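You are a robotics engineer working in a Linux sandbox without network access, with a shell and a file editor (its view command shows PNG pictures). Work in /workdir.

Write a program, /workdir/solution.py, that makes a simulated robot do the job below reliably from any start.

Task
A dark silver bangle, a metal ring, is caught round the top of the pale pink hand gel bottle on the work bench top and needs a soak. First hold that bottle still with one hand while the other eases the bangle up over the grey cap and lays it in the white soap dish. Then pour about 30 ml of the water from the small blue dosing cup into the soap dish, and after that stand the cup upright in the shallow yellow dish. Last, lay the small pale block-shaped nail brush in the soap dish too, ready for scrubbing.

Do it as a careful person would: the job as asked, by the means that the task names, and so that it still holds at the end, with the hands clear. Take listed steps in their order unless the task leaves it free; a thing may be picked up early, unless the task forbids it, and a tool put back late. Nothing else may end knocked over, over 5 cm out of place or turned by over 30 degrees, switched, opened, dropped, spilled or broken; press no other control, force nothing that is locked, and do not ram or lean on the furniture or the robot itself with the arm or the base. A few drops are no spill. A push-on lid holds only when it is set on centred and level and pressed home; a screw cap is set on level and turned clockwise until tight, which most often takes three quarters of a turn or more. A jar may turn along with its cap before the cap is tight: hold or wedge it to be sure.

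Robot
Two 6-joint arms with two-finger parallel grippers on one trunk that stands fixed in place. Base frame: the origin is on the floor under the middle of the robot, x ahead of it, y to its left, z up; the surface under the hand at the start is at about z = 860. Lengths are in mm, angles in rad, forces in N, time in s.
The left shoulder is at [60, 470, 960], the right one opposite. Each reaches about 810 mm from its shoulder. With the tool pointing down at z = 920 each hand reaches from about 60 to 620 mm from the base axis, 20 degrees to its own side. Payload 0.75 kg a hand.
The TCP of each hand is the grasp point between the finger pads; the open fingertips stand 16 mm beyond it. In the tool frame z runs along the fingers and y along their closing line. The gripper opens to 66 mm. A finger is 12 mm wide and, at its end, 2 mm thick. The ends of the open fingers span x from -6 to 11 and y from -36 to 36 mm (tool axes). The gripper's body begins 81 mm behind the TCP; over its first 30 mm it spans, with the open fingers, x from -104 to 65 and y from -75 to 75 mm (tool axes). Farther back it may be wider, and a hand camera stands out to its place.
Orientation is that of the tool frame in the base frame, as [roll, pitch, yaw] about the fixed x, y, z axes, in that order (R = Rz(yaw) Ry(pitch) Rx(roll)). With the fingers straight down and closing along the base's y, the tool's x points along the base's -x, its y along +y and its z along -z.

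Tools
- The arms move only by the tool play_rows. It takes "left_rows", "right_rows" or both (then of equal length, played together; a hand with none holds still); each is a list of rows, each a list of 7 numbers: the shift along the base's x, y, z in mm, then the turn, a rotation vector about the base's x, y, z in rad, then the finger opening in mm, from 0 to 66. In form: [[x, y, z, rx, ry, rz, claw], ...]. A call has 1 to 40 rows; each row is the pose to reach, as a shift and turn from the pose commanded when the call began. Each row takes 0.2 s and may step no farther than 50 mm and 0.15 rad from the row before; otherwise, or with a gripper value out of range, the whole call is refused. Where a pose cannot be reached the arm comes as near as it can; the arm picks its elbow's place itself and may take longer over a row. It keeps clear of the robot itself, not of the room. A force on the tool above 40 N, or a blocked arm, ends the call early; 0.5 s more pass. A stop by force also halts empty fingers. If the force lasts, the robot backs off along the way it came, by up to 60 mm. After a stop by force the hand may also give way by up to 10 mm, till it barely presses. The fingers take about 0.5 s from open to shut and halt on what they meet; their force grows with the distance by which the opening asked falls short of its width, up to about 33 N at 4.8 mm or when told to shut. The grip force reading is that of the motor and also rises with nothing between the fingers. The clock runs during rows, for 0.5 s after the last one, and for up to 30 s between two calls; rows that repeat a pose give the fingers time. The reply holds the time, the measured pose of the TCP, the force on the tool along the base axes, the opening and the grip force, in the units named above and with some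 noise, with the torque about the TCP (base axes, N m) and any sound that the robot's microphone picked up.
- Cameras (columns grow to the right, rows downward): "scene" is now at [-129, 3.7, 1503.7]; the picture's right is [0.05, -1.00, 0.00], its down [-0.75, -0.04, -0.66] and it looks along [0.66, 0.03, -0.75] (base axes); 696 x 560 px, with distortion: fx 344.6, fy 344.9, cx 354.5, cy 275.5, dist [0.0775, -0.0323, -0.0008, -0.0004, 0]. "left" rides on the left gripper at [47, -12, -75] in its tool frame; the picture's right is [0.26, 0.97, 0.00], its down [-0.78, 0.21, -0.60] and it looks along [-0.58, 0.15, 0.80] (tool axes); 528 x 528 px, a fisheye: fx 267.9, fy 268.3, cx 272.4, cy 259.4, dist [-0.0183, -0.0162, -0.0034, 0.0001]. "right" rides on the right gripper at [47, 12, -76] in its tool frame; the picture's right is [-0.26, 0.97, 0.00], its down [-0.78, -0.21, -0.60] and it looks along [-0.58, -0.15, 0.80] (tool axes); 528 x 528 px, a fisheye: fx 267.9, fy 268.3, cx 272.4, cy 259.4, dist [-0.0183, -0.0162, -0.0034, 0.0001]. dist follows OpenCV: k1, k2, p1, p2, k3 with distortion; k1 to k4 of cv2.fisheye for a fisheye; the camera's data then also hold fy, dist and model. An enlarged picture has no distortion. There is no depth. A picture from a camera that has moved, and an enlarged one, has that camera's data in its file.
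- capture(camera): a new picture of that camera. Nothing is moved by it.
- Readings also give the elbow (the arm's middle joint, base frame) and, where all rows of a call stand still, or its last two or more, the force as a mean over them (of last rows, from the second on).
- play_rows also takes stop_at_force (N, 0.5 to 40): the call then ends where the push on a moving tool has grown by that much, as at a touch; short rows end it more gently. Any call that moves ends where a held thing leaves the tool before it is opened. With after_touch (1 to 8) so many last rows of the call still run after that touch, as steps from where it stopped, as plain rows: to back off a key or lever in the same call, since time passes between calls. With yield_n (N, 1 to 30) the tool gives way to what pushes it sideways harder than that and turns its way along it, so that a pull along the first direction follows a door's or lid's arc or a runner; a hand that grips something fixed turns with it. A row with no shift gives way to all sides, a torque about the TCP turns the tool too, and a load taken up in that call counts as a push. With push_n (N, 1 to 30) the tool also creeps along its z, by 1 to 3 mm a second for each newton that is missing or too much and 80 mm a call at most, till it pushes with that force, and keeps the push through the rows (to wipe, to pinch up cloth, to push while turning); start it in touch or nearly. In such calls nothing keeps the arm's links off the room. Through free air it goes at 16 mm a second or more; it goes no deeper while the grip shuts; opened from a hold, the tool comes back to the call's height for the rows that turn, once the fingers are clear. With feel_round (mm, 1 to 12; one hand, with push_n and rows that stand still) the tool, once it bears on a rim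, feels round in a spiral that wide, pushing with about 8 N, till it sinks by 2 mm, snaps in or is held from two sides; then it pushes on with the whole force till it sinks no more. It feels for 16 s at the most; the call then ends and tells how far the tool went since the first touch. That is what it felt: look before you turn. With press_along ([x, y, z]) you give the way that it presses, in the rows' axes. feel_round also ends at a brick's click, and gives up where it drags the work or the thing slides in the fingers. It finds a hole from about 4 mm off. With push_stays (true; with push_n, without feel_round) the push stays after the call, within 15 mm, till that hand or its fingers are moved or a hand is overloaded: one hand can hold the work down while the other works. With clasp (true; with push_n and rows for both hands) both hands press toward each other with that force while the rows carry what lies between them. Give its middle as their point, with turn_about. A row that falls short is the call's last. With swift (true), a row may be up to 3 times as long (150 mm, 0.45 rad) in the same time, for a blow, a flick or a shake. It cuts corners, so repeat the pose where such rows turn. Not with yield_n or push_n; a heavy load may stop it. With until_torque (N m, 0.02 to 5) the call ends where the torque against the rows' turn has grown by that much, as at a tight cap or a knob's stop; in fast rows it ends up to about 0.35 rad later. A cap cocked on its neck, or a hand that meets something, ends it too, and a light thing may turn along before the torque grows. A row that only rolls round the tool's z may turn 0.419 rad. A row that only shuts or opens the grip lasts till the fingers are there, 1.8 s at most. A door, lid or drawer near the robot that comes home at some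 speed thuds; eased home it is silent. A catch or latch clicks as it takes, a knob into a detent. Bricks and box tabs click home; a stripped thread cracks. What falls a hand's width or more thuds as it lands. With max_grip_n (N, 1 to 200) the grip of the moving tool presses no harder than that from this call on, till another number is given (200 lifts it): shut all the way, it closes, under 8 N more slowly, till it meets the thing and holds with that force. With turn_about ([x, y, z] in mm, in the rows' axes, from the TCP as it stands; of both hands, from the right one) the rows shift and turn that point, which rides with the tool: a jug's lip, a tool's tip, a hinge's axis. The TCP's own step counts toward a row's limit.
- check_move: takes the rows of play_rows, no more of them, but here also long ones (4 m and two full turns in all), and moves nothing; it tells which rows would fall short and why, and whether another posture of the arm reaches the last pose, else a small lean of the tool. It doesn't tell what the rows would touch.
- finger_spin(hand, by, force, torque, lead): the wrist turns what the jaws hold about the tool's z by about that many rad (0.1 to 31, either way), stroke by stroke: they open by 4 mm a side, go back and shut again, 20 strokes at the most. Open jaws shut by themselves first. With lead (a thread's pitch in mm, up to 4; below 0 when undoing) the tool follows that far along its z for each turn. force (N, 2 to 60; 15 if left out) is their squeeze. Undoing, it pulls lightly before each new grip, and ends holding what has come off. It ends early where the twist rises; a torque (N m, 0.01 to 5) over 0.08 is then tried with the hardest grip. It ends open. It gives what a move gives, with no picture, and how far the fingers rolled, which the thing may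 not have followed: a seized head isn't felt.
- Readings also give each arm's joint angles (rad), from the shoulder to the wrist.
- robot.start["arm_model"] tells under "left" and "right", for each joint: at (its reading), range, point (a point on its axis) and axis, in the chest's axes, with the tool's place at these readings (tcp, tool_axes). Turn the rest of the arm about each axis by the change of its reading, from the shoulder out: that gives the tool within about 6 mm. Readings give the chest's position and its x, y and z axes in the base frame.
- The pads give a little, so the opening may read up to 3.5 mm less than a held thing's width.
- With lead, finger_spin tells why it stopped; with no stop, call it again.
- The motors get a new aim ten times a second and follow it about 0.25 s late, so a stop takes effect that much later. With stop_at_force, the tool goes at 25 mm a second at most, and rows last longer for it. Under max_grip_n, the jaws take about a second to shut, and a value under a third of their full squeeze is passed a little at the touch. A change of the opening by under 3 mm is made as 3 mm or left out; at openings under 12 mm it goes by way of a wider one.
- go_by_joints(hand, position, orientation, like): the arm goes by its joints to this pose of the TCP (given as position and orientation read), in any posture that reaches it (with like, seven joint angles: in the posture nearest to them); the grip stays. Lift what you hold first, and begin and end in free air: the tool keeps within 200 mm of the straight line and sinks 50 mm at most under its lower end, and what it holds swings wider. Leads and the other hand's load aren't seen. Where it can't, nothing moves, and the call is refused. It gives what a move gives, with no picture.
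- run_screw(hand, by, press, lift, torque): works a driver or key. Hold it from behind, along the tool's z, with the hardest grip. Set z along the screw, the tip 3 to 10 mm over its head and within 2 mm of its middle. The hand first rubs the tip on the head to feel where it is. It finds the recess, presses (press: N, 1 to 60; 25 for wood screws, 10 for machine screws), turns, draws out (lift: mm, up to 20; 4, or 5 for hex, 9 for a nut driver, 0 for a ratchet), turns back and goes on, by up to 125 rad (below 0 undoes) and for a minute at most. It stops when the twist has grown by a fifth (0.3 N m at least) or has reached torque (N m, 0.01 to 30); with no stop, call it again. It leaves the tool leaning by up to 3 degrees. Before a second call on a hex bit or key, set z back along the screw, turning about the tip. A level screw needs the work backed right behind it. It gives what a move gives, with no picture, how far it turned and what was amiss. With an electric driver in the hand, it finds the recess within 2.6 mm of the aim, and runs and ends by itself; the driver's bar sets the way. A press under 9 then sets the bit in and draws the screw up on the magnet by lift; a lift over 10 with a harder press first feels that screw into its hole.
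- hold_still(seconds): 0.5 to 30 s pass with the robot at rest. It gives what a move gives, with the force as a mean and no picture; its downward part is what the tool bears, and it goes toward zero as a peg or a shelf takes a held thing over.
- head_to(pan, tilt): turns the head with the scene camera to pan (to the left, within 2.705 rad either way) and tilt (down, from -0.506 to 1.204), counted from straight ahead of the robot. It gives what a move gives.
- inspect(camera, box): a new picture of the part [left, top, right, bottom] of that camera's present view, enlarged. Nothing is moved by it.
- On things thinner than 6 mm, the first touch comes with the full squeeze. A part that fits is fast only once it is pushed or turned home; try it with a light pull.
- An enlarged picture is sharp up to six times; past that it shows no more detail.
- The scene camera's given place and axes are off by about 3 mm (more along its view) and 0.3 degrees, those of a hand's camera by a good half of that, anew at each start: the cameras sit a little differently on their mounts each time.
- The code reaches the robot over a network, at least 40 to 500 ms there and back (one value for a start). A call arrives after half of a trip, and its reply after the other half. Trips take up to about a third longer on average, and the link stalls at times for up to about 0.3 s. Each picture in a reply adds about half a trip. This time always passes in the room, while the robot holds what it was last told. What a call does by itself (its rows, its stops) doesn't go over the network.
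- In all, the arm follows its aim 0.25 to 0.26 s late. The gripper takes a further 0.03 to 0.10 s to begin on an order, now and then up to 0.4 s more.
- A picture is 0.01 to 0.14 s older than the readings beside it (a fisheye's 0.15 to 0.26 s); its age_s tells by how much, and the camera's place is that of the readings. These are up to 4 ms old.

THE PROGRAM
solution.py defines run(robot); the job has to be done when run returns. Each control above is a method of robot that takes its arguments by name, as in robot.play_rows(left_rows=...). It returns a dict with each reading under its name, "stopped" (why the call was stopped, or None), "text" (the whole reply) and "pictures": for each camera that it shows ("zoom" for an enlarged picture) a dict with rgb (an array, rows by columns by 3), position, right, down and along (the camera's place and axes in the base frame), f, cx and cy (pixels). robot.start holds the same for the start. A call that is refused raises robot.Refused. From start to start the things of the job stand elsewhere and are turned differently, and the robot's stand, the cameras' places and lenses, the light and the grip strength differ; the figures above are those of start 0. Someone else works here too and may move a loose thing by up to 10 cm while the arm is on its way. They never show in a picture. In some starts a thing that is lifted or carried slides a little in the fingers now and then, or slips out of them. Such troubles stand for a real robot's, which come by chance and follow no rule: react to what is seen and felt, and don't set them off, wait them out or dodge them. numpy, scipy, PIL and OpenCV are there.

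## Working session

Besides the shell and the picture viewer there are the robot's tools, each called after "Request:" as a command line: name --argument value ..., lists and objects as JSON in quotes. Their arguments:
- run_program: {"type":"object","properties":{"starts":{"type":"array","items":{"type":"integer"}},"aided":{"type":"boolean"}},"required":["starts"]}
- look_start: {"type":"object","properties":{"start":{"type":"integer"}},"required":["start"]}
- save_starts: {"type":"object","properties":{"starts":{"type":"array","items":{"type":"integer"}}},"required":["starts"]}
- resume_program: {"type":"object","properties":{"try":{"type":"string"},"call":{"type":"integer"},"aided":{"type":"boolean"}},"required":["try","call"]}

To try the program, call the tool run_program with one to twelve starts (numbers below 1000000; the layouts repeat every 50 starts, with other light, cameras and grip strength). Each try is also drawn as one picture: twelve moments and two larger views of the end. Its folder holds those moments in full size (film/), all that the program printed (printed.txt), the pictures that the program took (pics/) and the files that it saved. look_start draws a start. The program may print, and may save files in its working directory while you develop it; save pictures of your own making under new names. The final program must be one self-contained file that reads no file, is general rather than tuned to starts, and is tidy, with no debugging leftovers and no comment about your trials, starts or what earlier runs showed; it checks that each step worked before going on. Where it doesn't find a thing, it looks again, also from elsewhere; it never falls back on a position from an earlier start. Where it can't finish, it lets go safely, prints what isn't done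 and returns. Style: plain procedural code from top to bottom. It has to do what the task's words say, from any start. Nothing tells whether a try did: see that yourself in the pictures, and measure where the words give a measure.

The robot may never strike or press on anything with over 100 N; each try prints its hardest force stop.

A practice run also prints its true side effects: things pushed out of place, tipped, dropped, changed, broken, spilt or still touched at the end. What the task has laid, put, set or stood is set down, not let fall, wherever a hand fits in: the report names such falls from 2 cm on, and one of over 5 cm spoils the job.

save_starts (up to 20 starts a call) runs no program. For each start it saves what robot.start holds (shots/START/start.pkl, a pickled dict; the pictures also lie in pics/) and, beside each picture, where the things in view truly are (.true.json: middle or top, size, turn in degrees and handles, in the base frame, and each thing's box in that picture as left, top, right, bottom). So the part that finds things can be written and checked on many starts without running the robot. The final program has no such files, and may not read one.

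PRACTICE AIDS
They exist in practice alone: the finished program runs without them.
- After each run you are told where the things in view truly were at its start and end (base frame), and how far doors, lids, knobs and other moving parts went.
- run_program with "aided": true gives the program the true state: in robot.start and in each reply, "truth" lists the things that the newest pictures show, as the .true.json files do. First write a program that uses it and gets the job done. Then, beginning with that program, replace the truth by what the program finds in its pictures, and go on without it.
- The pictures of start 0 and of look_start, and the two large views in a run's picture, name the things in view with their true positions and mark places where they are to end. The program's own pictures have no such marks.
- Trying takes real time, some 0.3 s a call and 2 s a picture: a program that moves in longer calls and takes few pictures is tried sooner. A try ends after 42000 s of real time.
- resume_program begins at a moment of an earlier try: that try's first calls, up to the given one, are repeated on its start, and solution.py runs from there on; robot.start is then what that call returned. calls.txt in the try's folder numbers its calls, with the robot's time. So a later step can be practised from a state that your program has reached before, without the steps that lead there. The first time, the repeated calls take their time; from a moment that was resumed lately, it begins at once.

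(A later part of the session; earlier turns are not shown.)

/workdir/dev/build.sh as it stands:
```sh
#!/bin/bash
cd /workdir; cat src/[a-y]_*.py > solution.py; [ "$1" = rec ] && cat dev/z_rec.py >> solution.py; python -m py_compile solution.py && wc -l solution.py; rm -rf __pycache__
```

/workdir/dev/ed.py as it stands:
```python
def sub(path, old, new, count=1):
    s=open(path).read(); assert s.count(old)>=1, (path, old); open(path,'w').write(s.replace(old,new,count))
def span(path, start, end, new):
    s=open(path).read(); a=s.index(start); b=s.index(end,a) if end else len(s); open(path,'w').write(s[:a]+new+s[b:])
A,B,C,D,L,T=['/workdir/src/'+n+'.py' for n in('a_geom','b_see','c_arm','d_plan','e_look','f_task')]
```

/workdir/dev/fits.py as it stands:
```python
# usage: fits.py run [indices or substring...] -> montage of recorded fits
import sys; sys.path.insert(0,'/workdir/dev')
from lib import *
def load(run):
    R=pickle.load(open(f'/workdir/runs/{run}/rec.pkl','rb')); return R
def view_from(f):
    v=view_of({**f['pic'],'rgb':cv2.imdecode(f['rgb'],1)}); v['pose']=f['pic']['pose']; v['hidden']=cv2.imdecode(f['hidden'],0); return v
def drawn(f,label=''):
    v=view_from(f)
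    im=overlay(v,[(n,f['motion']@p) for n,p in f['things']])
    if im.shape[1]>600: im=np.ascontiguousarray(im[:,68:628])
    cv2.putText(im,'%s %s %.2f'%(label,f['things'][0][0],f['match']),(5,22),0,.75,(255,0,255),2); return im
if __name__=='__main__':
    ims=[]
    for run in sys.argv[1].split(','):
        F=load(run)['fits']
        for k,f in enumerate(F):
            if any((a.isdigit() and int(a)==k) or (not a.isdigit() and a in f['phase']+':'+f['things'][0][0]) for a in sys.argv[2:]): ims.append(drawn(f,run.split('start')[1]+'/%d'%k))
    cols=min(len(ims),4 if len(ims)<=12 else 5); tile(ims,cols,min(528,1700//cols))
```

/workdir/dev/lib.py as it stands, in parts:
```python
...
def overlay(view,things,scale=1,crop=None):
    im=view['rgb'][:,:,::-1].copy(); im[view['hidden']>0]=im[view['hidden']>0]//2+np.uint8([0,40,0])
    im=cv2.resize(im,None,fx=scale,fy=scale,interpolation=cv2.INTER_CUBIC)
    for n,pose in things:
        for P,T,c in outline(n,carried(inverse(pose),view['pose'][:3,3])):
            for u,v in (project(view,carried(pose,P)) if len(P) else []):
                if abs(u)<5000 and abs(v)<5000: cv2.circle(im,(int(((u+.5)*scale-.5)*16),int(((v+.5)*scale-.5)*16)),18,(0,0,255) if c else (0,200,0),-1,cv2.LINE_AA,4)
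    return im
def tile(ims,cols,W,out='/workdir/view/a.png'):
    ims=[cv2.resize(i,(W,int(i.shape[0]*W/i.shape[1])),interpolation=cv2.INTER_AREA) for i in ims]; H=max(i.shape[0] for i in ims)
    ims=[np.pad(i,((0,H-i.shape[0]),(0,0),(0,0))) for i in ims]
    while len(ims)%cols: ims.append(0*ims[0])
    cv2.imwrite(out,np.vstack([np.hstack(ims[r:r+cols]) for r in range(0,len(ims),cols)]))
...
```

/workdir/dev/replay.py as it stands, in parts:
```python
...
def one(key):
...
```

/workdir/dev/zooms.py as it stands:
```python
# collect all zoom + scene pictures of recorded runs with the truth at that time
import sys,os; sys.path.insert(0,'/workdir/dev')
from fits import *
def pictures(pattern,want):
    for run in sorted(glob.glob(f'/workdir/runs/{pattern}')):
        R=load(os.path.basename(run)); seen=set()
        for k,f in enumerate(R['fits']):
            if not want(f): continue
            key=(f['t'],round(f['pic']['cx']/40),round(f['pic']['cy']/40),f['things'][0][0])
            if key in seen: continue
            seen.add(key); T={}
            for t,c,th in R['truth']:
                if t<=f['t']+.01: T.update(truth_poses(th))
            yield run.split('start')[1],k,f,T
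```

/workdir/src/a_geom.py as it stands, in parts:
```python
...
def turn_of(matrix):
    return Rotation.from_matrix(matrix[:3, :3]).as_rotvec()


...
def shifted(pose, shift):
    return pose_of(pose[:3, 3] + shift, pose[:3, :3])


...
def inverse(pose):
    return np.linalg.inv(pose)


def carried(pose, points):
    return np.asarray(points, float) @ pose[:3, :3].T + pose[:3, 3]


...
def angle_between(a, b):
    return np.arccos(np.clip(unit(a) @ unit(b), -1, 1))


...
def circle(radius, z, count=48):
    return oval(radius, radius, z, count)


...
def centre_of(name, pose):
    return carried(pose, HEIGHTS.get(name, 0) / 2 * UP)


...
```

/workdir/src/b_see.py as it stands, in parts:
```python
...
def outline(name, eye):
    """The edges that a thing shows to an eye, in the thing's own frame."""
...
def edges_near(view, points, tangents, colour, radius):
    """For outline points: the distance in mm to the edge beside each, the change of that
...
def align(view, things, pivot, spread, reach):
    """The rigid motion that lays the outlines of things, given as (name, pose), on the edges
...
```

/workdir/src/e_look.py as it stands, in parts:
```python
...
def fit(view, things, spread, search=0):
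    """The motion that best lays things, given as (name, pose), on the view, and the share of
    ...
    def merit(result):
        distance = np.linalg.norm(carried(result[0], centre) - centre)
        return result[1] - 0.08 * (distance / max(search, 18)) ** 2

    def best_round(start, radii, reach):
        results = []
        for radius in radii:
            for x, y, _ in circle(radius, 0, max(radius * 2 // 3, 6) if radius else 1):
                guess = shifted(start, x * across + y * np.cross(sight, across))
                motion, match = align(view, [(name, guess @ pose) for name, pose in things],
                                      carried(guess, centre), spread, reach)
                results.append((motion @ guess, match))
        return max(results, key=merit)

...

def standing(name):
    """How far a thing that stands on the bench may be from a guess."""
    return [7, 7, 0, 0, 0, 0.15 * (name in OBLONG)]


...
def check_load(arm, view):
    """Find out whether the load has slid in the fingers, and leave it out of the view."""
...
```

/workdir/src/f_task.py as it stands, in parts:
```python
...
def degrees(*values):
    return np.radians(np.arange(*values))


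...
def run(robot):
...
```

```bash
cd /workdir && export OMP_NUM_THREADS=1 OPENBLAS_NUM_THREADS=1 && python - <<'E'
import sys; sys.path.insert(0,'dev')
from ed import *
span(L,"    def best_round(start, radii, reach):","def standing(name)",'''    def tried_round(start, radii, reach):
        results = []
        for radius in radii:
            for x, y, _ in circle(radius, 0, max(radius * 2 // 3, 6) if radius else 1):
                guess = shifted(start, x * across + y * np.cross(sight, across))
                motion, match = align(view, [(name, guess @ pose) for name, pose in things],
                                      carried(guess, centre), spread, reach)
                results.append((motion @ guess, match))
        return sorted(results, key=merit, reverse=True)

    rough = tried_round(np.eye(4), range(0, int(search) + 1, 9), 7)
    starts = []
    for motion, match in rough:
        apart = [np.linalg.norm(carried(motion, centre) - carried(s, centre)) for s in starts]
        if len(starts) < 3 and match >= 0.7 * rough[0][1] and min(apart, default=np.inf) > 4:
            starts.append(motion)
    fine = max((tried_round(start, (0, 4) if search else (0,), 3)[0] for start in starts), key=merit)
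    return fine if merit(fine) > merit(rough[0]) - 0.02 else rough[0]


''')
E
time python dev/resurvey.py; time python dev/replay.py
```

```text
('bottle', '101', 0) [ 0.77  8.15  0.   14.14  0.65]
('soap dish', '101', 1) [0.66 9.78 1.22 8.94 0.52]
('cup', '101', 3) [ 0.8  11.32  0.   12.53  0.57]
('yellow dish', '101', 4) [0.93 8.74 0.3  9.43 0.39]
('soap dish', '101', 17) [ 0.64 10.21  0.28  8.94  0.53]
('cup', '101', 25) [ 0.8  11.33  0.   12.53  0.58]
('yellow dish', '101', 44) [ 0.94  8.79  0.32 11.18  0.38]
('soap dish', '101', 47) [ 0.66 10.33  0.15  8.94  0.53]
('soap dish', '101', 59) [ 0.67 10.34  0.94 18.44  1.22]
('bottle', '106', 0) [0.67 8.75 0.   8.   0.73]
('soap dish', '106', 1) [0.63 9.42 3.4  7.62 0.53]
('bottle', '106', 14) [0.67 8.67 0.   8.   0.76]
('bottle', '106', 28) [0.66 8.89 0.   9.22 0.75]
('soap dish', '106', 29) [0.63 9.43 3.46 7.62 0.57]
('soap dish', '106', 43) [ 0.64  9.38  3.23 10.63  0.56]
('bottle', '106', 56) [0.72 8.84 0.   8.25 0.75]
('bottle', np.True_) 29 match 0.66 0.81 0.89  d 3.8/8.9 yaw 0.0 guess off 22 time 0.6/0.8
('brush', np.False_) 5 match 0.34 0.35 0.37  d 314.8/336.2 yaw 85.9 guess off 338 time 2.5/2.6
('brush', np.True_) 22 match 0.78 0.83 0.96  d 3.4/7.3 yaw 0.8 guess off 7 time 0.3/0.4
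('cup', np.True_) 32 match 0.54 0.77 0.83  d 4.5/11.3 yaw 0.0 guess off 13 time 0.6/0.7
('soap dish', np.False_) 17 match 0.26 0.33 0.36  d 179.1/482.0 yaw 87.5 guess off 470 time 4.2/4.6
('soap dish', np.True_) 51 match 0.59 0.67 0.75  d 4.6/10.3 yaw 5.0 guess off 18 time 0.5/2.1
('yellow dish', np.True_) 22 match 0.54 0.66 0.94  d 4.4/8.8 yaw 0.6 guess off 11 time 0.4/0.5
('soak_hold_bot2', 'rt1', 7, 1) [ 0.64  0.53  4.61 27.49  4.44  1.46]
('pour_take_cup1', 'rt1', 35, 1) [ 0.62  0.63 13.32 27.16  3.1   0.7 ]
('pour_take_cup2', 'rt1', 36, 1) [ 0.75  0.65  8.37 26.32  4.91  0.54]
('soak_hold_bot2', 'rt2', 7, 1) [ 0.62  0.52  2.29 27.24  4.63  1.33]
('pour_take_cup1', 'rt2', 33, 1) [ 0.68  0.61  5.74 26.74  4.3   0.5 ]
('soak_hold_bot1', '101', 6, 1) [ 0.73  0.63  6.17 44.57  4.81  1.79]
('soak_hold_bot2', '101', 7, 1) [ 0.62  0.5   5.74 27.38  5.36  1.2 ]
('soak_ease_off2', '101', 9, 1) [ 0.68  0.59  2.09 21.17  4.39  0.89]
('pour_take_cup2', '101', 30, 1) [ 0.79  0.7   6.44 26.11  4.26  0.51]
('soak_hold_bot3', '106', 20, 1) [ 0.64  0.59  3.01 21.84  5.31  0.72]
('soak_hold_bot3', '106', 21, 1) [ 0.5   0.43  0.72 20.86  2.94  1.15]
('soak_hold_bot3', '106', 34, 1) [ 0.56  0.54  6.62 21.24  3.15  0.95]
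('soak_hold_bot3', '106', 35, 1) [ 0.48  0.46  3.08 20.59  1.49  0.8 ]
('soak_ease_off2', '106', 37, 1) [ 0.63  0.56  1.03 20.7   5.31  0.77]
('soak_lay_in_s1', '106', 41, 0) [ 0.21  0.94 11.82 30.39 58.33  0.86]
('pour_take_cup1', '106', 69, 1) [ 0.67  0.54  8.14 30.73  7.99  0.84]
('soak_hold_bot1', '108', 6, 1) [ 0.77  0.65  4.47 44.23  3.05  1.91]
('soak_hold_bot2', '108', 7, 1) [ 0.67  0.53  7.66 27.86  4.55  1.31]
('soak_hold_bot1', '113', 6, 1) [ 0.81  0.68  2.17 44.08  3.67  1.92]
('soak_hold_bot2', '113', 7, 1) [ 0.68  0.55 10.73 26.29  5.2   0.73]
('soak_hold_bot1', '114', 6, 1) [ 0.75  0.65 11.73 44.    4.05  2.02]
('soak_ease_off2', '114', 9, 1) [ 0.67  0.53  1.27 20.7   5.06  0.76]
('soak_hold_bot2', '121', 7, 1) [ 0.61  0.49  4.27 27.19  4.05  1.59]
('pour_take_cup1', '121', 31, 1) [ 0.65  0.57  4.7  29.55  6.61  0.65]
('soak_hold_bot1', '123', 6, 1) [ 0.71  0.63 21.85 43.81  3.76  1.92]
('soak_hold_bot3', '123', 34, 1) [ 0.66  0.58  1.46 21.35  5.13  1.16]
('soak_hold_bot3', '123', 48, 1) [ 0.61  0.56  2.06 21.22  5.57  0.75]
('soak_hold_bot3', '123', 49, 1) [ 0.57  0.37  1.7  20.62 35.89  1.15]
('soak_hold_bot3', '123', 63, 1) [ 0.49  0.54  5.9  20.85  1.64  1.06]
('soak_hold_bot1', '128', 6, 1) [ 0.74  0.65 10.75 43.67  3.29  1.84]
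('soak_hold_bot2', '128', 7, 1) [ 0.7   0.52  9.68 28.96  4.71  1.44]
('soak_hold_bot3', '128', 21, 1) [ 0.68  0.52  0.97 21.02  4.42  0.73]
('lay_btake_bru1', '128', 80, 1) [ 0.99  0.99  6.34 34.46  3.45  0.42]
('soak_hold_bot3', '131', 20, 1) [ 0.75  0.65  1.98 21.85  3.4   1.06]
('soak_hold_bot1', '137', 6, 1) [ 0.74  0.61 14.79 43.87  3.9   1.79]
('soak_hold_bot2', '137', 7, 1) [ 0.52  0.48  7.49 27.17  2.32  1.65]
('soak_ease_off2', '137', 9, 1) [ 0.6   0.52  3.45 20.82  4.01  1.09]
('standstand_cu1', '137', 39, 1) [ 0.89  0.77  5.94 28.95  4.45  0.53]
('soak_hold_bot1', '140', 6, 1) [ 0.78  0.67  8.6  44.44  3.09  1.99]
soak_hold_bot1   n 16 match min 0.71 med 0.75 (old 0.65) miss 9/24 search 44 rest 2.8/4.8  1.9s
soak_hold_bot2   n 16 match min 0.52 med 0.64 (old 0.54) miss 7/18 search 27 rest 2.6/5.4  1.3s
lay_btake_bru1   n 14 match min 0.87 med 0.97 (old 0.96) miss 5/14 search 29 rest 0.8/3.4  0.4s
lay_btake_bru2   n 14 match min 0.92 med 0.97 (old 0.97) miss 3/11 search 21 rest 0.5/1.4  0.2s
lay_blay_in_s1   n 14 match min 0.88 med 0.93 (old 0.92) miss 6/9 search 28 rest 1.1/3.0  0.7s
lay_blay_in_s2   n 14 match min 0.81 med 0.92 (old 0.92) miss 2/5 search 21 rest 0.4/1.4  0.4s
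lay_blay_in_s3   n  3 match min 0.84 med 0.92 (old 0.93) miss 1/1 search 19 rest 0.5/0.6  0.4s
soak_ease_off1   n 14 match min 0.69 med 0.73 (old 0.62) miss 13/18 search 44 rest 0.7/2.3  1.9s
soak_ease_off2   n 14 match min 0.60 med 0.67 (old 0.57) miss 3/9 search 21 rest 1.7/5.3  0.8s
soak_ease_off3   n 14 match min 0.66 med 0.72 (old 0.63) miss 1/4 search 19 rest 0.5/1.4  0.9s
soak_lay_in_s1   n 14 match min 0.21 med 0.93 (old 0.93) miss 9/13 search 30 rest 1.8/58.3  0.7s
soak_lay_in_s2   n 14 match min 0.78 med 0.85 (old 0.85) miss 2/7 search 21 rest 0.5/1.4  0.4s
pour_take_cup1   n 14 match min 0.60 med 0.68 (old 0.63) miss 5/13 search 28 rest 1.7/8.0  0.7s
pour_take_cup2   n 14 match min 0.67 med 0.78 (old 0.74) miss 5/10 search 25 rest 0.9/4.9  0.5s
pour_pour1       n 14 match min 0.92 med 0.93 (old 0.93) miss 4/6 search 28 rest 0.7/2.5  0.8s
pour_pour2       n 14 match min 0.87 med 0.94 (old 0.94) miss 2/4 search 21 rest 0.5/2.3  0.6s
standstand_cu1   n 14 match min 0.89 med 0.98 (old 0.97) miss 3/6 search 29 rest 0.4/4.4  0.5s
standstand_cu2   n 14 match min 0.83 med 0.92 (old 0.92) miss 2/4 search 22 rest 0.1/1.1  0.3s
soak_lay_in_s3   n  4 match min 0.79 med 0.83 (old 0.82) miss 2/3 search 21 rest 0.4/0.7  0.5s
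pour_pour3       n 26 match min 0.83 med 0.93 (old 0.92) miss 2/5 search 20 rest 0.7/2.3  0.5s
soak_hold_bot3   n 24 match min 0.48 med 0.67 (old 0.59) miss 2/7 search 21 rest 2.7/35.9  0.9s
standstand_cu3   n  1 match min 0.82 med 0.82 (old 0.81) miss 1/1 search 19 rest 0.1/0.1  0.4s
real	1m40.335s
user	2m56.196s
sys	0m0.491s

real	1m59.805s
user	3m53.182s
sys	0m0.648s
```

```bash
cd /workdir && export OMP_NUM_THREADS=1 OPENBLAS_NUM_THREADS=1 && cat > /tmp/r106.py <<'E'
import sys; sys.path.insert(0,'/workdir/dev')
from replay import *
for key in D:
    if '106' in key[0] or '123' in key[0]:
        print(key)
        for r in one(key)[:16]: print(r[:4],np.round(r[4:],2))
E
python /tmp/r106.py; grep -n "FIT 3[4-9]\|FIT 4[0-2]\|err\|HOLD" runs/011_start106/log.txt | sed -n 1,40p | cut -c1-200
```

```text
('011_start106', 'right')
('soak_hold_bot1', '106', 6, 1) [ 0.71  0.63 23.93 44.04  1.54  1.86]
('soak_hold_bot2', '106', 7, 1) [ 0.55  0.48  4.84 27.31  2.84  1.43]
('soak_hold_bot3', '106', 20, 1) [ 0.64  0.59  3.01 21.84  5.31  0.68]
('soak_hold_bot3', '106', 21, 1) [ 0.5   0.43  0.72 20.86  2.94  1.13]
('soak_hold_bot3', '106', 34, 1) [ 0.56  0.54  6.62 21.24  3.15  0.88]
('soak_hold_bot3', '106', 35, 1) [ 0.48  0.46  3.08 20.59  1.49  0.71]
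('lay_btake_bru1', '106', 91, 1) [ 0.96  0.92 10.63 29.31  0.8   0.37]
('lay_btake_bru2', '106', 92, 1) [ 0.95  0.95 11.34 21.34  1.4   0.24]
('lay_blay_in_s1', '106', 95, 1) [ 0.88  0.87  3.45 28.03  0.7   0.62]
('lay_blay_in_s2', '106', 97, 1) [ 0.81  0.81  3.11 20.96  0.38  0.49]
('lay_blay_in_s3', '106', 99, 1) [ 0.84  0.84  1.01 18.95  0.36  0.41]
('011_start106', 'left')
('soak_ease_off1', '106', 36, 1) [ 0.73  0.59 17.82 43.83  0.66  1.76]
('soak_ease_off2', '106', 37, 1) [ 0.63  0.56  1.03 20.7   5.31  0.72]
('soak_ease_off3', '106', 38, 1) [ 0.68  0.56  0.73 18.48  0.16  0.7 ]
('soak_lay_in_s1', '106', 41, 0) [ 0.21  0.94 11.82 30.39 58.33  0.79]
('soak_lay_in_s2', '106', 52, 1) [ 0.91  0.91  6.92 38.65  0.91  1.06]
('soak_lay_in_s3', '106', 54, 1) [ 0.9   0.88  1.95 21.6   0.57  0.47]
('pour_take_cup1', '106', 69, 1) [ 0.67  0.54  8.14 30.73  7.99  0.77]
('pour_take_cup2', '106', 70, 1) [ 0.74  0.67  6.28 27.26  0.61  0.52]
('pour_pour1', '106', 73, 1) [ 0.92  0.91  5.05 28.98  0.65  0.8 ]
('pour_pour2', '106', 75, 1) [ 0.94  0.94  2.72 21.31  0.45  0.59]
('standstand_cu1', '106', 78, 1) [ 0.98  0.96  4.59 29.62  1.73  0.47]
('standstand_cu2', '106', 80, 1) [ 0.83  0.83  1.76 21.65  0.05  0.35]
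('011_start123', 'right')
('soak_hold_bot1', '123', 6, 1) [ 0.71  0.63 21.85 43.81  3.76  1.71]
('soak_hold_bot2', '123', 7, 1) [ 0.62  0.56 17.6  27.47  1.34  1.49]
('soak_hold_bot3', '123', 20, 1) [ 0.77  0.67  3.39 21.78  0.28  0.8 ]
('soak_hold_bot3', '123', 21, 1) [ 0.58  0.55  2.23 21.06  2.55  1.  ]
('soak_hold_bot3', '123', 34, 1) [ 0.66  0.58  1.46 21.35  5.13  0.96]
('soak_hold_bot3', '123', 35, 1) [ 0.58  0.52  5.99 20.64  2.88  0.67]
('soak_hold_bot3', '123', 48, 1) [ 0.61  0.56  2.06 21.22  5.57  0.63]
('soak_hold_bot3', '123', 49, 1) [ 0.57  0.37  1.7  20.62 35.89  1.07]
('soak_hold_bot3', '123', 62, 1) [ 0.76  0.65  3.65 21.19  2.63  0.67]
('soak_hold_bot3', '123', 63, 1) [ 0.49  0.54  5.9  20.85  1.64  1.08]
14: 14.3 #12    err r [ -4.3  -1.6 -10.7] [-6.1 -0.2  0.5]
41: 32.3 #25    err r [ -8.2  -4.7 -10.6] [-5.9 -1.2  0.8]
67: 50.3 #38 FIT 34 soak_bangle/hold_bottle/look bottle match 0.54 d [-0.4  1.6 -0.5] rot [-1.1  1.1  0. ] search 27
68: 50.3 #38    err r [ -9.5  -7.8 -11.5] [-5.2 -2.   0.8]
70: 54.0 #40 FIT 35 soak_bangle/hold_bottle/look bottle match 0.46 d [  9.1 -12.5   1. ] rot [-3.1 -1.6  0. ] search 15
71: 54.0 #40    err r [-18.7   4.1 -13.5] [-3.5 -1.1  0.7]
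80: 66.4 #46 FIT 36 soak_bangle/ease_off_bottle/look bangle match 0.59 d [ -2.3  14.4 -10.2] rot [-0.7  2.3  0. ] search 26
81: 66.4 #46    err l [  0.6 -12.7   8.1] [-0.3 -2.1 -1.1]
83: 69.0 #48 FIT 37 soak_bangle/ease_off_bottle/look bangle match 0.56 d [ 2.3 -5.2 -2.1] rot [ 0.2  0.8 -0. ] search 13
84: 69.0 #48    err l [-1.8 -8.2  9.4] [-0.5 -2.6 -1.1]
86: 71.1 #50 FIT 38 soak_bangle/ease_off_bottle/look bangle match 0.56 d [-0.9  3.2  2.8] rot [-1.9 -0.5 -0. ] search 9
87: 71.1 #50    err l [ -1.  -10.8   7.6] [ 0.5 -2.4 -1.1]
91: 76.8 #54 HOLD 39 soak_bangle/ease_off_bottle bangle matches 0.44 0.61 0.49 0.45 d [-0.  -0.5 -4.1] rot [2.  1.6 0.3] w 9.2
97: 83.0 #57 HOLD 40 soak_bangle/lay_in_soap_dish/look bangle matches 0.49 0.62 0.64 0.64 d [-0.4  1.9  6.9] rot [ 0.2  1.1 -1.3] w 9.2
98: 83.0 #57 FIT 41 soak_bangle/lay_in_soap_dish/look soap dish match 0.22 d [ -3.7 -26.8  18.7] rot [ 0.7 -0.   0.1] search 28
101: 88.3 #59 FIT 42 step_back/survey/unmoved soap dish match 0.24 d [6.6 0.7 0. ] rot [-0.  -0.  -1.8] search 0
115: 94.9 #64 HOLD 51 soak_bangle/lay_in_soap_dish/look bangle matches 0.64 0.68 0.66 0.65 kept w 9.2
117: 94.9 #64    err l [  3.  -11.1  -0. ] [ 1.4 -2.3 -4.5]
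119: 97.9 #66 HOLD 53 soak_bangle/lay_in_soap_dish/look bangle matches 0.53 0.55 0.56 0.55 kept w 9.2
121: 97.9 #66    err l [ 2.1 -9.9  1.3] [ 1.1 -2.2 -4.8]
156:126.4 #87    err l [ 6.2 -6.4  9.4] [-1.  -0.9 -4.3]
159:129.8 #89    err l [ 8.9  3.6 -3.4] [ 1.7 -1.  -3.7]
165:138.4 #95 HOLD 71 pour_water/take_cup cup matches 0.42 0.82 0.79 0.79 d [-1.9 -0.3  3.4] rot [ 3.5  0.8 -0.3] w 48.0
171:144.9 #98 HOLD 72 pour_water/pour/look cup matches 0.80 0.80 0.80 0.80 kept w 48.0
173:144.9 #98    err l [ 6.5 -4.1  1.9] [ 1.1 -2.7 -7.3]
175:148.5 #100 HOLD 74 pour_water/pour/look cup matches 0.80 0.81 0.79 0.80 kept w 48.0
177:148.5 #100    err l [ 1.4 -5.7  3.1] [ 0.4 -2.6 -6.1]
194:178.2 #111 HOLD 77 stand_cup/look cup matches 0.76 0.77 0.77 0.77 kept w 47.7
196:178.2 #111    err l [ 8.2 -8.7  2.1] [-0.5 -4.  -1.2]
198:182.0 #113 HOLD 79 stand_cup/look cup matches 0.77 0.76 0.76 0.77 kept w 47.7
200:182.0 #113    err l [ 6.5 -3.2 -1. ] [ 0.  -3.8  0.1]
224:203.3 #126    err r [  4.6 -10.3 -15.6] [-0.3 -5.9  1.9]
227:206.4 #128    err r [ 1.9 -1.8 -3.2] [-2.5 -5.   3.7]
232:213.3 #133 HOLD 93 lay_brush/take_brush brush matches 0.62 0.98 0.97 0.98 d [-1.1 -0.8  2.1] rot [-0.2 -3.7  0.4] w 23.3
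238:218.5 #136 HOLD 94 lay_brush/lay_in_soap_dish/look brush matches 0.86 0.87 0.73 0.74 kept w 23.3
240:218.5 #136    err r [ 1.   2.6 -7.8] [-5.9 -4.8  1.2]
242:221.4 #138 HOLD 96 lay_brush/lay_in_soap_dish/look brush matches 0.87 0.76 0.71 0.72 kept w 23.3
244:221.4 #138    err r [-0.7  4.6 -9.2] [-6.1 -5.1 -0.7]
247:224.0 #140 HOLD 98 lay_brush/lay_in_soap_dish/look brush matches 0.93 0.93 0.93 0.93 kept w 23.3
249:224.0 #140    err r [ 0.5  4.3 -7.4] [-6.1 -5.5 -1.4]
```

```bash
cd /workdir && export OMP_NUM_THREADS=1 OPENBLAS_NUM_THREADS=1 && time python dev/mock.py 2>&1 | cut -c1-190 | tail -90
```

```text
0 t 190 bangle drop 12 tilt 30 [r w24 lean 12 1.2s] brush drop 8 tilt 12
1 t 181 bangle drop 14 tilt 34 [r w24 lean 24 1.8s] brush drop 6 tilt 8
2 t 183 bangle drop 14 tilt 34 [r w24 lean 12 2.2s] brush drop 14 tilt 28
3 t 183 bangle drop 14 tilt 34 [r w24 lean 36 2.0s] brush drop 4 tilt 4
4 t 181 bangle drop 14 tilt 34 [r w24 lean 0 1.8s] brush drop 8 tilt 24
5 t 181 bangle drop 14 tilt 35 [l w24 lean 24 1.2s] brush drop 4 tilt 5
6 t 182 bangle drop 22 tilt 48 [r w24 lean 12 2.6s] brush drop 4 tilt 4 
      -cost -15 soak_bangle/lay_in_soap_dish/plan
7 t 195 bangle drop 14 tilt 35 [l w24 lean 24 0.4s] brush drop 2 tilt 0
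8 t 180 bangle drop 18 tilt 30 [l w50 lean 48 3.0s] brush drop 12 tilt 8
9 t 182 bangle drop 14 tilt 34 [r w24 lean 0 0.9s] brush drop 4 tilt 8
10 t 179 bangle drop 12 tilt 30 [r w24 lean 12 1.5s] brush drop 14 tilt 28
11 t 179 bangle drop 14 tilt 35 [l w24 lean 5 1.1s] brush drop 5 tilt 11
12 t 182 bangle drop 13 tilt 30 [l w24 lean 12 1.0s] brush drop 8 tilt 12
13 t 182 bangle drop 21 tilt 35 [r w24 lean 0 2.7s] brush drop 6 tilt 16
14 t 201 bangle drop 14 tilt 34 [r w24 lean 19 2.3s] brush drop 4 tilt 4 
      -twist -174 lay_brush/take_brush 
      body 10 lay_brush/take_brush/reach 
      -cost -16 lay_brush/take_brush/reach/approach/lookout
15 t 184 bangle drop 14 tilt 34 [r w24 lean 0 1.1s] brush drop 6 tilt 16
16 t 181 bangle drop 14 tilt 34 [r w24 lean 12 2.2s] brush drop 10 tilt 28
17 t 191 bangle drop 12 tilt 30 [r w24 lean 12 1.2s] brush drop 5 tilt 8
18 t 181 bangle drop 14 tilt 34 [l w24 lean 24 1.0s] brush drop 6 tilt 8
19 t 187 bangle drop 17 tilt 40 [r w24 lean 0 1.9s] brush drop 6 tilt 16
20 t 178 bangle drop 12 tilt 30 [l w24 lean 12 0.4s] brush drop 4 tilt 4
21 t 181 bangle drop 14 tilt 34 [r w24 lean 36 2.2s] brush drop 8 tilt 13
22 t 181 bangle drop 15 tilt 35 [l w24 lean 0 0.7s] brush drop 4 tilt 8
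23 t 182 bangle drop 22 tilt 48 [r w24 lean 0 2.0s] brush drop 7 tilt 24 
      clutter 15 pour_water/pour 
      -cost -15 soak_bangle/lay_in_soap_dish/plan
24 t 179 bangle drop 14 tilt 35 [l w24 lean 12 0.9s] brush drop 5 tilt 8
25 t 183 bangle drop 13 tilt 30 [r w24 lean 12 1.8s] brush drop 10 tilt 28
26 t 179 bangle drop 12 tilt 30 [l w24 lean 36 1.3s] brush drop 4 tilt 4
27 t 182 bangle drop 13 tilt 30 [l w24 lean 12 1.1s] brush drop 7 tilt 21
28 t 182 bangle drop 14 tilt 35 [l w24 lean 24 1.9s] brush drop 6 tilt 11
29 t 190 bangle drop 12 tilt 30 [r w24 lean 24 1.6s] brush drop 8 tilt 8
30 t 183 bangle drop 14 tilt 34 [r w24 lean 0 1.9s] brush drop 2 tilt 0
31 t 190 bangle drop 15 tilt 35 [l w50 lean 0 2.7s] brush drop 4 tilt 8
32 t 187 bangle drop 13 tilt 30 [r w24 lean 24 1.6s] brush drop 3 tilt 0
33 t 182 bangle drop 14 tilt 35 [l w24 lean 24 0.5s] brush drop 2 tilt 0
34 t 178 bangle drop 14 tilt 35 [l w24 lean 12 0.8s] brush drop 7 tilt 14
35 t 189 bangle drop 14 tilt 34 [r w24 lean 0 1.0s] brush drop 6 tilt 16
36 t 193 bangle drop 13 tilt 30 [l w24 lean 0 0.8s] brush drop 2 tilt 0
37 t 180 bangle drop 20 tilt 47 [r w24 lean 0 2.0s] brush drop 6 tilt 8 
      -cost -12 soak_bangle/lay_in_soap_dish/plan
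38 t 181 bangle drop 14 tilt 34 [l w24 lean 24 0.9s] brush drop 3 tilt 0
39 t 181 bangle drop 14 tilt 34 [r w24 lean 24 1.6s] brush drop 7 tilt 9
40 t 183 bangle drop 14 tilt 34 [r w24 lean 16 1.9s] brush drop 7 tilt 9 
      body 9 lay_brush/take_brush/reach/approach
41 t 192 bangle drop 12 tilt 30 [r w24 lean 12 1.5s] brush drop 5 tilt 8
42 t 190 bangle drop 14 tilt 35 [l w24 lean 0 1.6s] brush drop 7 tilt 24
43 t 179 bangle drop 12 tilt 30 [l w24 lean 0 0.6s] brush drop 4 tilt 8
44 t 187 bangle drop 12 tilt 30 [r w24 lean 24 1.9s] brush drop 6 tilt 12
45 t 186 bangle drop 14 tilt 35 [l w24 lean 0 1.1s] brush drop 4 tilt 8
46 t 184 bangle drop 14 tilt 34 [r w24 lean 12 1.3s] brush drop 5 tilt 8
47 t 178 bangle drop 14 tilt 35 [r w24 lean 24 2.2s] brush drop 9 tilt 16
48 t 185 bangle drop 14 tilt 35 [l w24 lean 0 0.7s] brush drop 2 tilt 0 
      -reach -594 soak_bangle/survey/park/travel
49 t 180 bangle drop 12 tilt 30 [r w24 lean 0 1.0s] brush drop 6 tilt 16
real	1m59.164s
user	3m54.080s
sys	0m0.590s
```

```bash
cd /workdir && export OMP_NUM_THREADS=1 OPENBLAS_NUM_THREADS=1 && cat dev/fits.py | head -30 && cat > /tmp/cl.py <<'E'
import sys; sys.path.insert(0,'/workdir/dev')
import lib
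from zooms import *
def one(run):
    out=[]; R=load(run)
    for k,f in enumerate(R['fits']):
        if not f['phase'].endswith('check_load'): continue
        n,h=f['things'][0]; v=view_from(f); eye=v['pose'].copy()
        arm=SimpleNamespace(side='left',load=n,hold=h,eye=eye,read=np.eye(4)); lib.tool_of=lambda a:np.eye(4); t=time.time()
        lib.check_load(arm,v); old=f['motion']@h; c=centre_of(n,arm.hold)
        out.append((n,run[-3:],k,np.linalg.norm(c-centre_of(n,h)),np.linalg.norm(c-centre_of(n,old)),np.degrees(angle_between(old[:3,2],arm.hold[:3,2])),time.time()-t))
    return out
if __name__=='__main__':
    from multiprocessing import Pool
    R=sum(Pool(2).map(one,[os.path.basename(r) for r in sorted(glob.glob('/workdir/runs/011_*'))]),[])
    for r in R:
        if r[4]>4 or r[5]>8: print(r[:3],np.round(r[3:],1))
    for n in('bangle','cup','brush'):
        a=np.array([r[3:] for r in R if r[0]==n]); print(n,len(a),np.median(a,0),a.max(0))
E
python /tmp/cl.py
```

```text
# usage: fits.py run [indices or substring...] -> montage of recorded fits
import sys; sys.path.insert(0,'/workdir/dev')
from lib import *
def load(run):
    R=pickle.load(open(f'/workdir/runs/{run}/rec.pkl','rb')); return R
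def view_from(f):
    v=view_of({**f['pic'],'rgb':cv2.imdecode(f['rgb'],1)}); v['pose']=f['pic']['pose']; v['hidden']=cv2.imdecode(f['hidden'],0); return v
def drawn(f,label=''):
    v=view_from(f)
    im=overlay(v,[(n,f['motion']@p) for n,p in f['things']])
    if im.shape[1]>600: im=np.ascontiguousarray(im[:,68:628])
    cv2.putText(im,'%s %s %.2f'%(label,f['things'][0][0],f['match']),(5,22),0,.75,(255,0,255),2); return im
if __name__=='__main__':
    ims=[]
    for run in sys.argv[1].split(','):
        F=load(run)['fits']
        for k,f in enumerate(F):
            if any((a.isdigit() and int(a)==k) or (not a.isdigit() and a in f['phase']+':'+f['things'][0][0]) for a in sys.argv[2:]): ims.append(drawn(f,run.split('start')[1]+'/%d'%k))
    cols=min(len(ims),4 if len(ims)<=12 else 5); tile(ims,cols,min(528,1700//cols))
('bangle', '106', 39) [ 9.3 11.2 16.7  0.4]
('bangle', '113', 11) [1.5 4.8 6.8 0.4]
('bangle', '113', 12) [10.2  4.5  0.9  0.3]
('bangle', '137', 11) [11.1 10.1 17.5  0.4]
('bangle', '138', 11) [11.6  7.8  8.7  0.4]
('bangle', '138', 12) [11.5  7.7  7.7  0.4]
('bangle', '138', 14) [13.  13.  14.   0.4]
('bangle', '138', 16) [6.6 6.6 9.2 0.4]
('bangle', '140', 11) [ 8.9  8.9 15.1  0.4]
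bangle 33 [1.02 0.2  0.07 0.38] [13.04 13.04 17.53  0.4 ]
cup 53 [0.   0.   0.   0.19] [12.33  1.46  1.35  0.31]
brush 31 [0.   0.   0.   0.16] [3.78 1.37 5.99 0.28]
```

```bash
cd /workdir && export OMP_NUM_THREADS=1 OPENBLAS_NUM_THREADS=1 && cat > /tmp/cl2.py <<'E'
import sys; sys.path.insert(0,'/workdir/dev')
import lib
from zooms import *
ims=[]
for run,k in (('106',39),('113',12),('137',11),('138',11),('138',14),('140',11)):
    f=load('011_start'+run)['fits'][k]; n,h=f['things'][0]; v=view_from(f); eye=v['pose'].copy()
    arm=SimpleNamespace(side='left',load=n,hold=h,eye=eye,read=np.eye(4)); lib.tool_of=lambda a:np.eye(4)
    lib.check_load(arm,v)
    for lab,p in (('old',f['motion']@h),('new',arm.hold)):
        v=view_from(f); s=fit(v,[(n,p)],[.2,.2,.2,0,0,0])[1]; im=overlay(v,[(n,p)],2)[260:900,200:900].copy(); cv2.putText(im,'%s/%d %s %.2f'%(run,k,lab,s),(5,30),0,1,(255,0,255),2); ims.append(im)
tile(ims,4,420)
E
python /tmp/cl2.py
```

```text
(no output)
```

View /workdir/view/a.png

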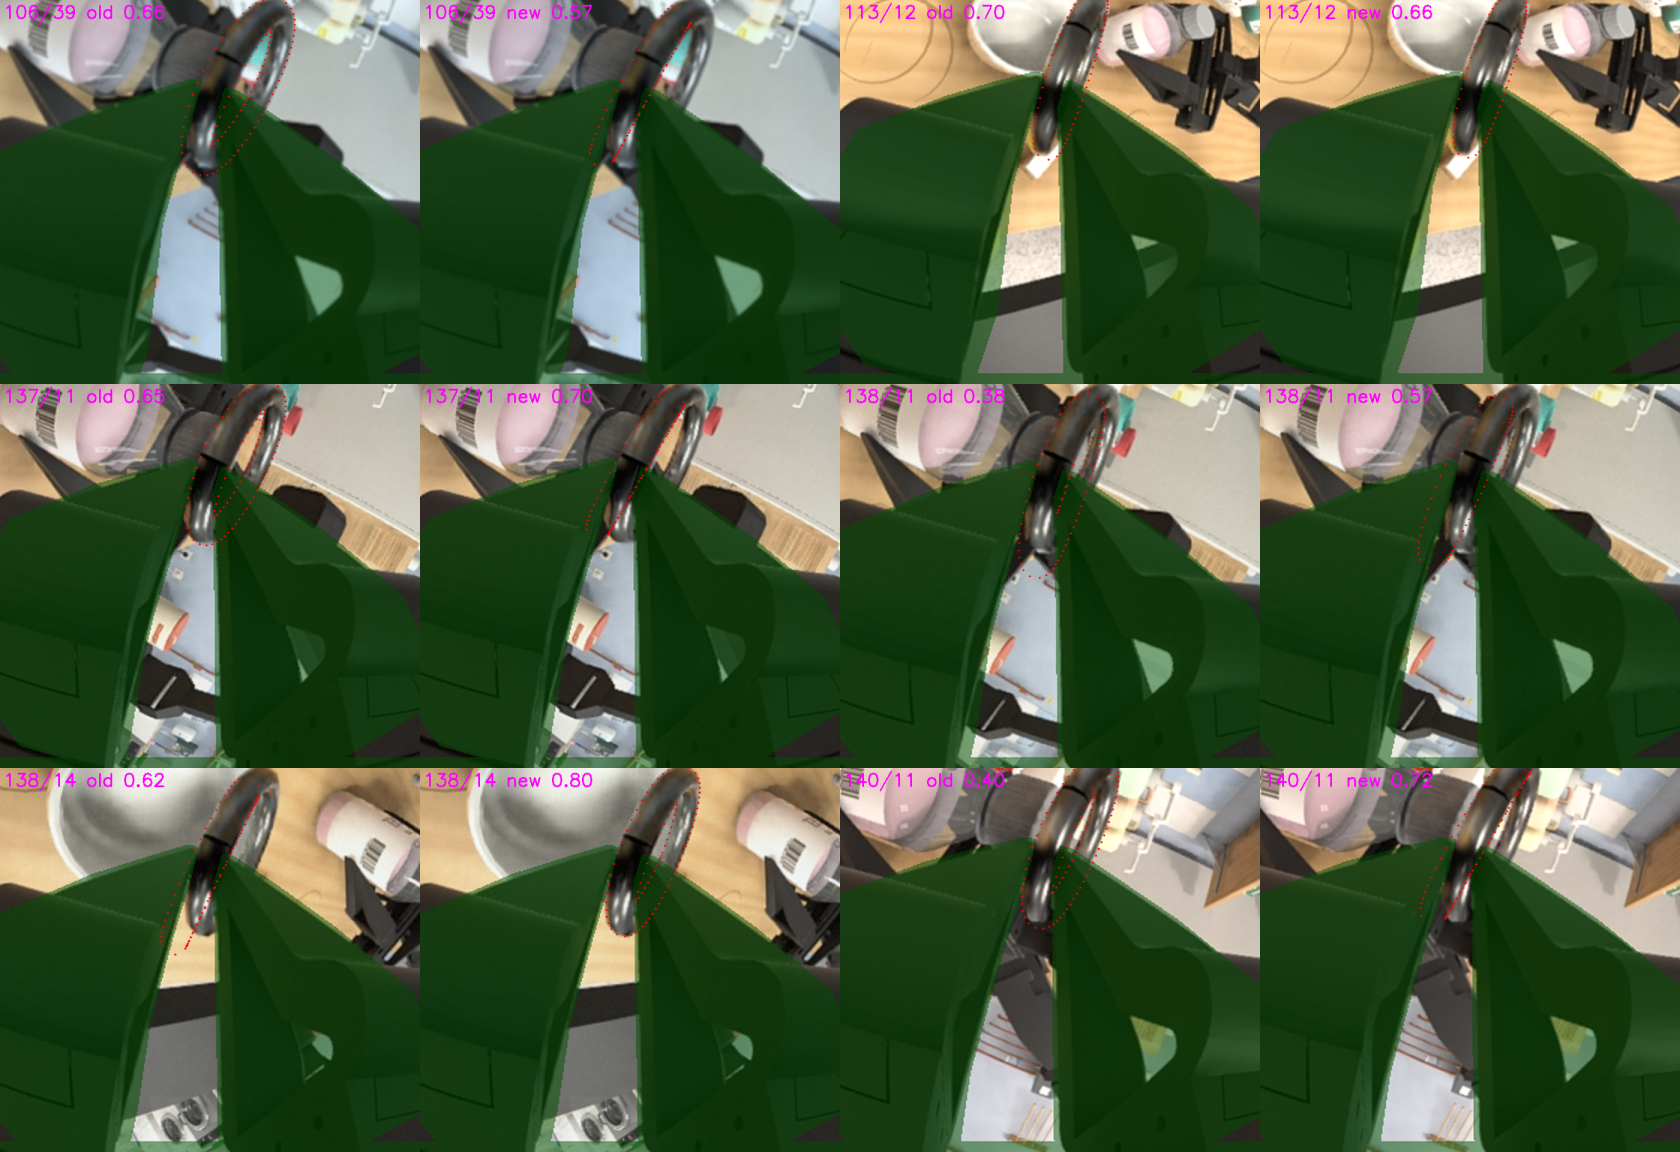

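```bash
cd /workdir && export OMP_NUM_THREADS=1 OPENBLAS_NUM_THREADS=1 && cat > /tmp/cl3.py <<'E'
import sys; sys.path.insert(0,'/workdir/dev')
import lib
from zooms import *
def count(v,n,p):
    a=b=0
    for P,Tn,c in outline(n,carried(inverse(p),v['pose'][:3,3])):
        if len(P): a+=len(P); b+=edges_near(v,carried(p,P),Tn@p[:3,:3].T,c,.7)[3].sum()
    return a,int(b)
for run in [os.path.basename(r) for r in sorted(glob.glob('/workdir/runs/011_*'))]:
  for k,f in enumerate(load(run)['fits']):
    n,h=f['things'][0]
    if not f['phase'].endswith('check_load') or n!='bangle': continue
    v=view_from(f); eye=v['pose'].copy()
    arm=SimpleNamespace(side='left',load=n,hold=h,eye=eye,read=np.eye(4)); lib.tool_of=lambda a:np.eye(4)
    lib.check_load(arm,v); v=view_from(f)
    print(run[-3:],k,f['phase'].split('/')[1][:6],'old',count(v,n,f['motion']@h),'new',count(v,n,arm.hold),'%.2f'%fit(v,[(n,arm.hold)],[.2,.2,.2,0,0,0])[1],np.degrees(turn_of(arm.hold@inverse(h))).round())
E
python /tmp/cl3.py
```

```text
101 11 ease_o old (92, 55) new (92, 55) 0.73 [2. 0. 0.]
101 12 lay_in old (92, 55) new (92, 55) 0.77 [ 0.  0. -0.]
101 14 lay_in old (92, 55) new (92, 55) 0.75 [ 0.  0. -0.]
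106 39 ease_o old (92, 56) new (80, 58) 0.57 [16. 12.  5.]
106 40 lay_in old (93, 58) new (92, 58) 0.77 [ 0.  2. -2.]
106 51 lay_in old (93, 58) new (93, 58) 0.76 [-0.  0. -0.]
106 53 lay_in old (93, 58) new (93, 58) 0.63 [-0.  0. -0.]
108 11 ease_o old (106, 64) new (106, 64) 0.76 [-1.  1.  0.]
108 12 lay_in old (106, 64) new (106, 64) 0.73 [ 0. -0. -0.]
108 14 lay_in old (106, 64) new (106, 64) 0.73 [ 0. -0. -0.]
113 11 ease_o old (56, 35) new (91, 57) 0.74 [-1.  1.  0.]
113 12 lay_in old (56, 37) new (56, 37) 0.66 [ 4. -9.  1.]
113 14 lay_in old (79, 51) new (79, 51) 0.82 [5. 6. 3.]
113 16 lay_in old (79, 51) new (80, 52) 0.80 [ 1. -8.  1.]
114 11 ease_o old (97, 58) new (97, 58) 0.68 [-0.  0.  0.]
114 12 lay_in old (97, 58) new (97, 58) 0.85 [-0.  0.  0.]
114 14 lay_in old (97, 58) new (97, 58) 0.74 [-0.  0.  0.]
121 11 ease_o old (96, 61) new (97, 62) 0.74 [-3.  6. -1.]
121 12 lay_in old (96, 61) new (96, 61) 0.87 [0. 0. 0.]
121 14 lay_in old (96, 61) new (96, 61) 0.79 [0. 0. 0.]
128 39 ease_o old (100, 63) new (100, 61) 0.81 [ 2.  2. -1.]
128 40 lay_in old (100, 63) new (100, 63) 0.71 [ 0. -0.  0.]
128 42 lay_in old (100, 63) new (100, 63) 0.78 [ 0. -0.  0.]
137 11 ease_o old (93, 58) new (79, 58) 0.70 [16. 19.  5.]
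137 12 lay_in old (93, 58) new (92, 57) 0.80 [ 0.  4. -1.]
137 14 lay_in old (93, 58) new (93, 58) 0.76 [-0. -0.  0.]
138 11 ease_o old (70, 36) new (56, 36) 0.57 [16.  3.  3.]
138 12 lay_in old (80, 58) new (79, 45) 0.73 [ 7. 30. 10.]
138 14 lay_in old (80, 58) new (86, 54) 0.80 [-11. -12.  -4.]
138 16 lay_in old (80, 58) new (79, 39) 0.73 [-1. 18.  5.]
140 11 ease_o old (86, 52) new (79, 61) 0.72 [ 9. 17.  6.]
140 12 lay_in old (82, 52) new (82, 51) 0.79 [ 1.  6. -1.]
140 14 lay_in old (82, 52) new (82, 52) 0.74 [-0. -0.  0.]
```

```bash
cd /workdir && dev/build.sh rec
```

```text
1548 solution.py
```

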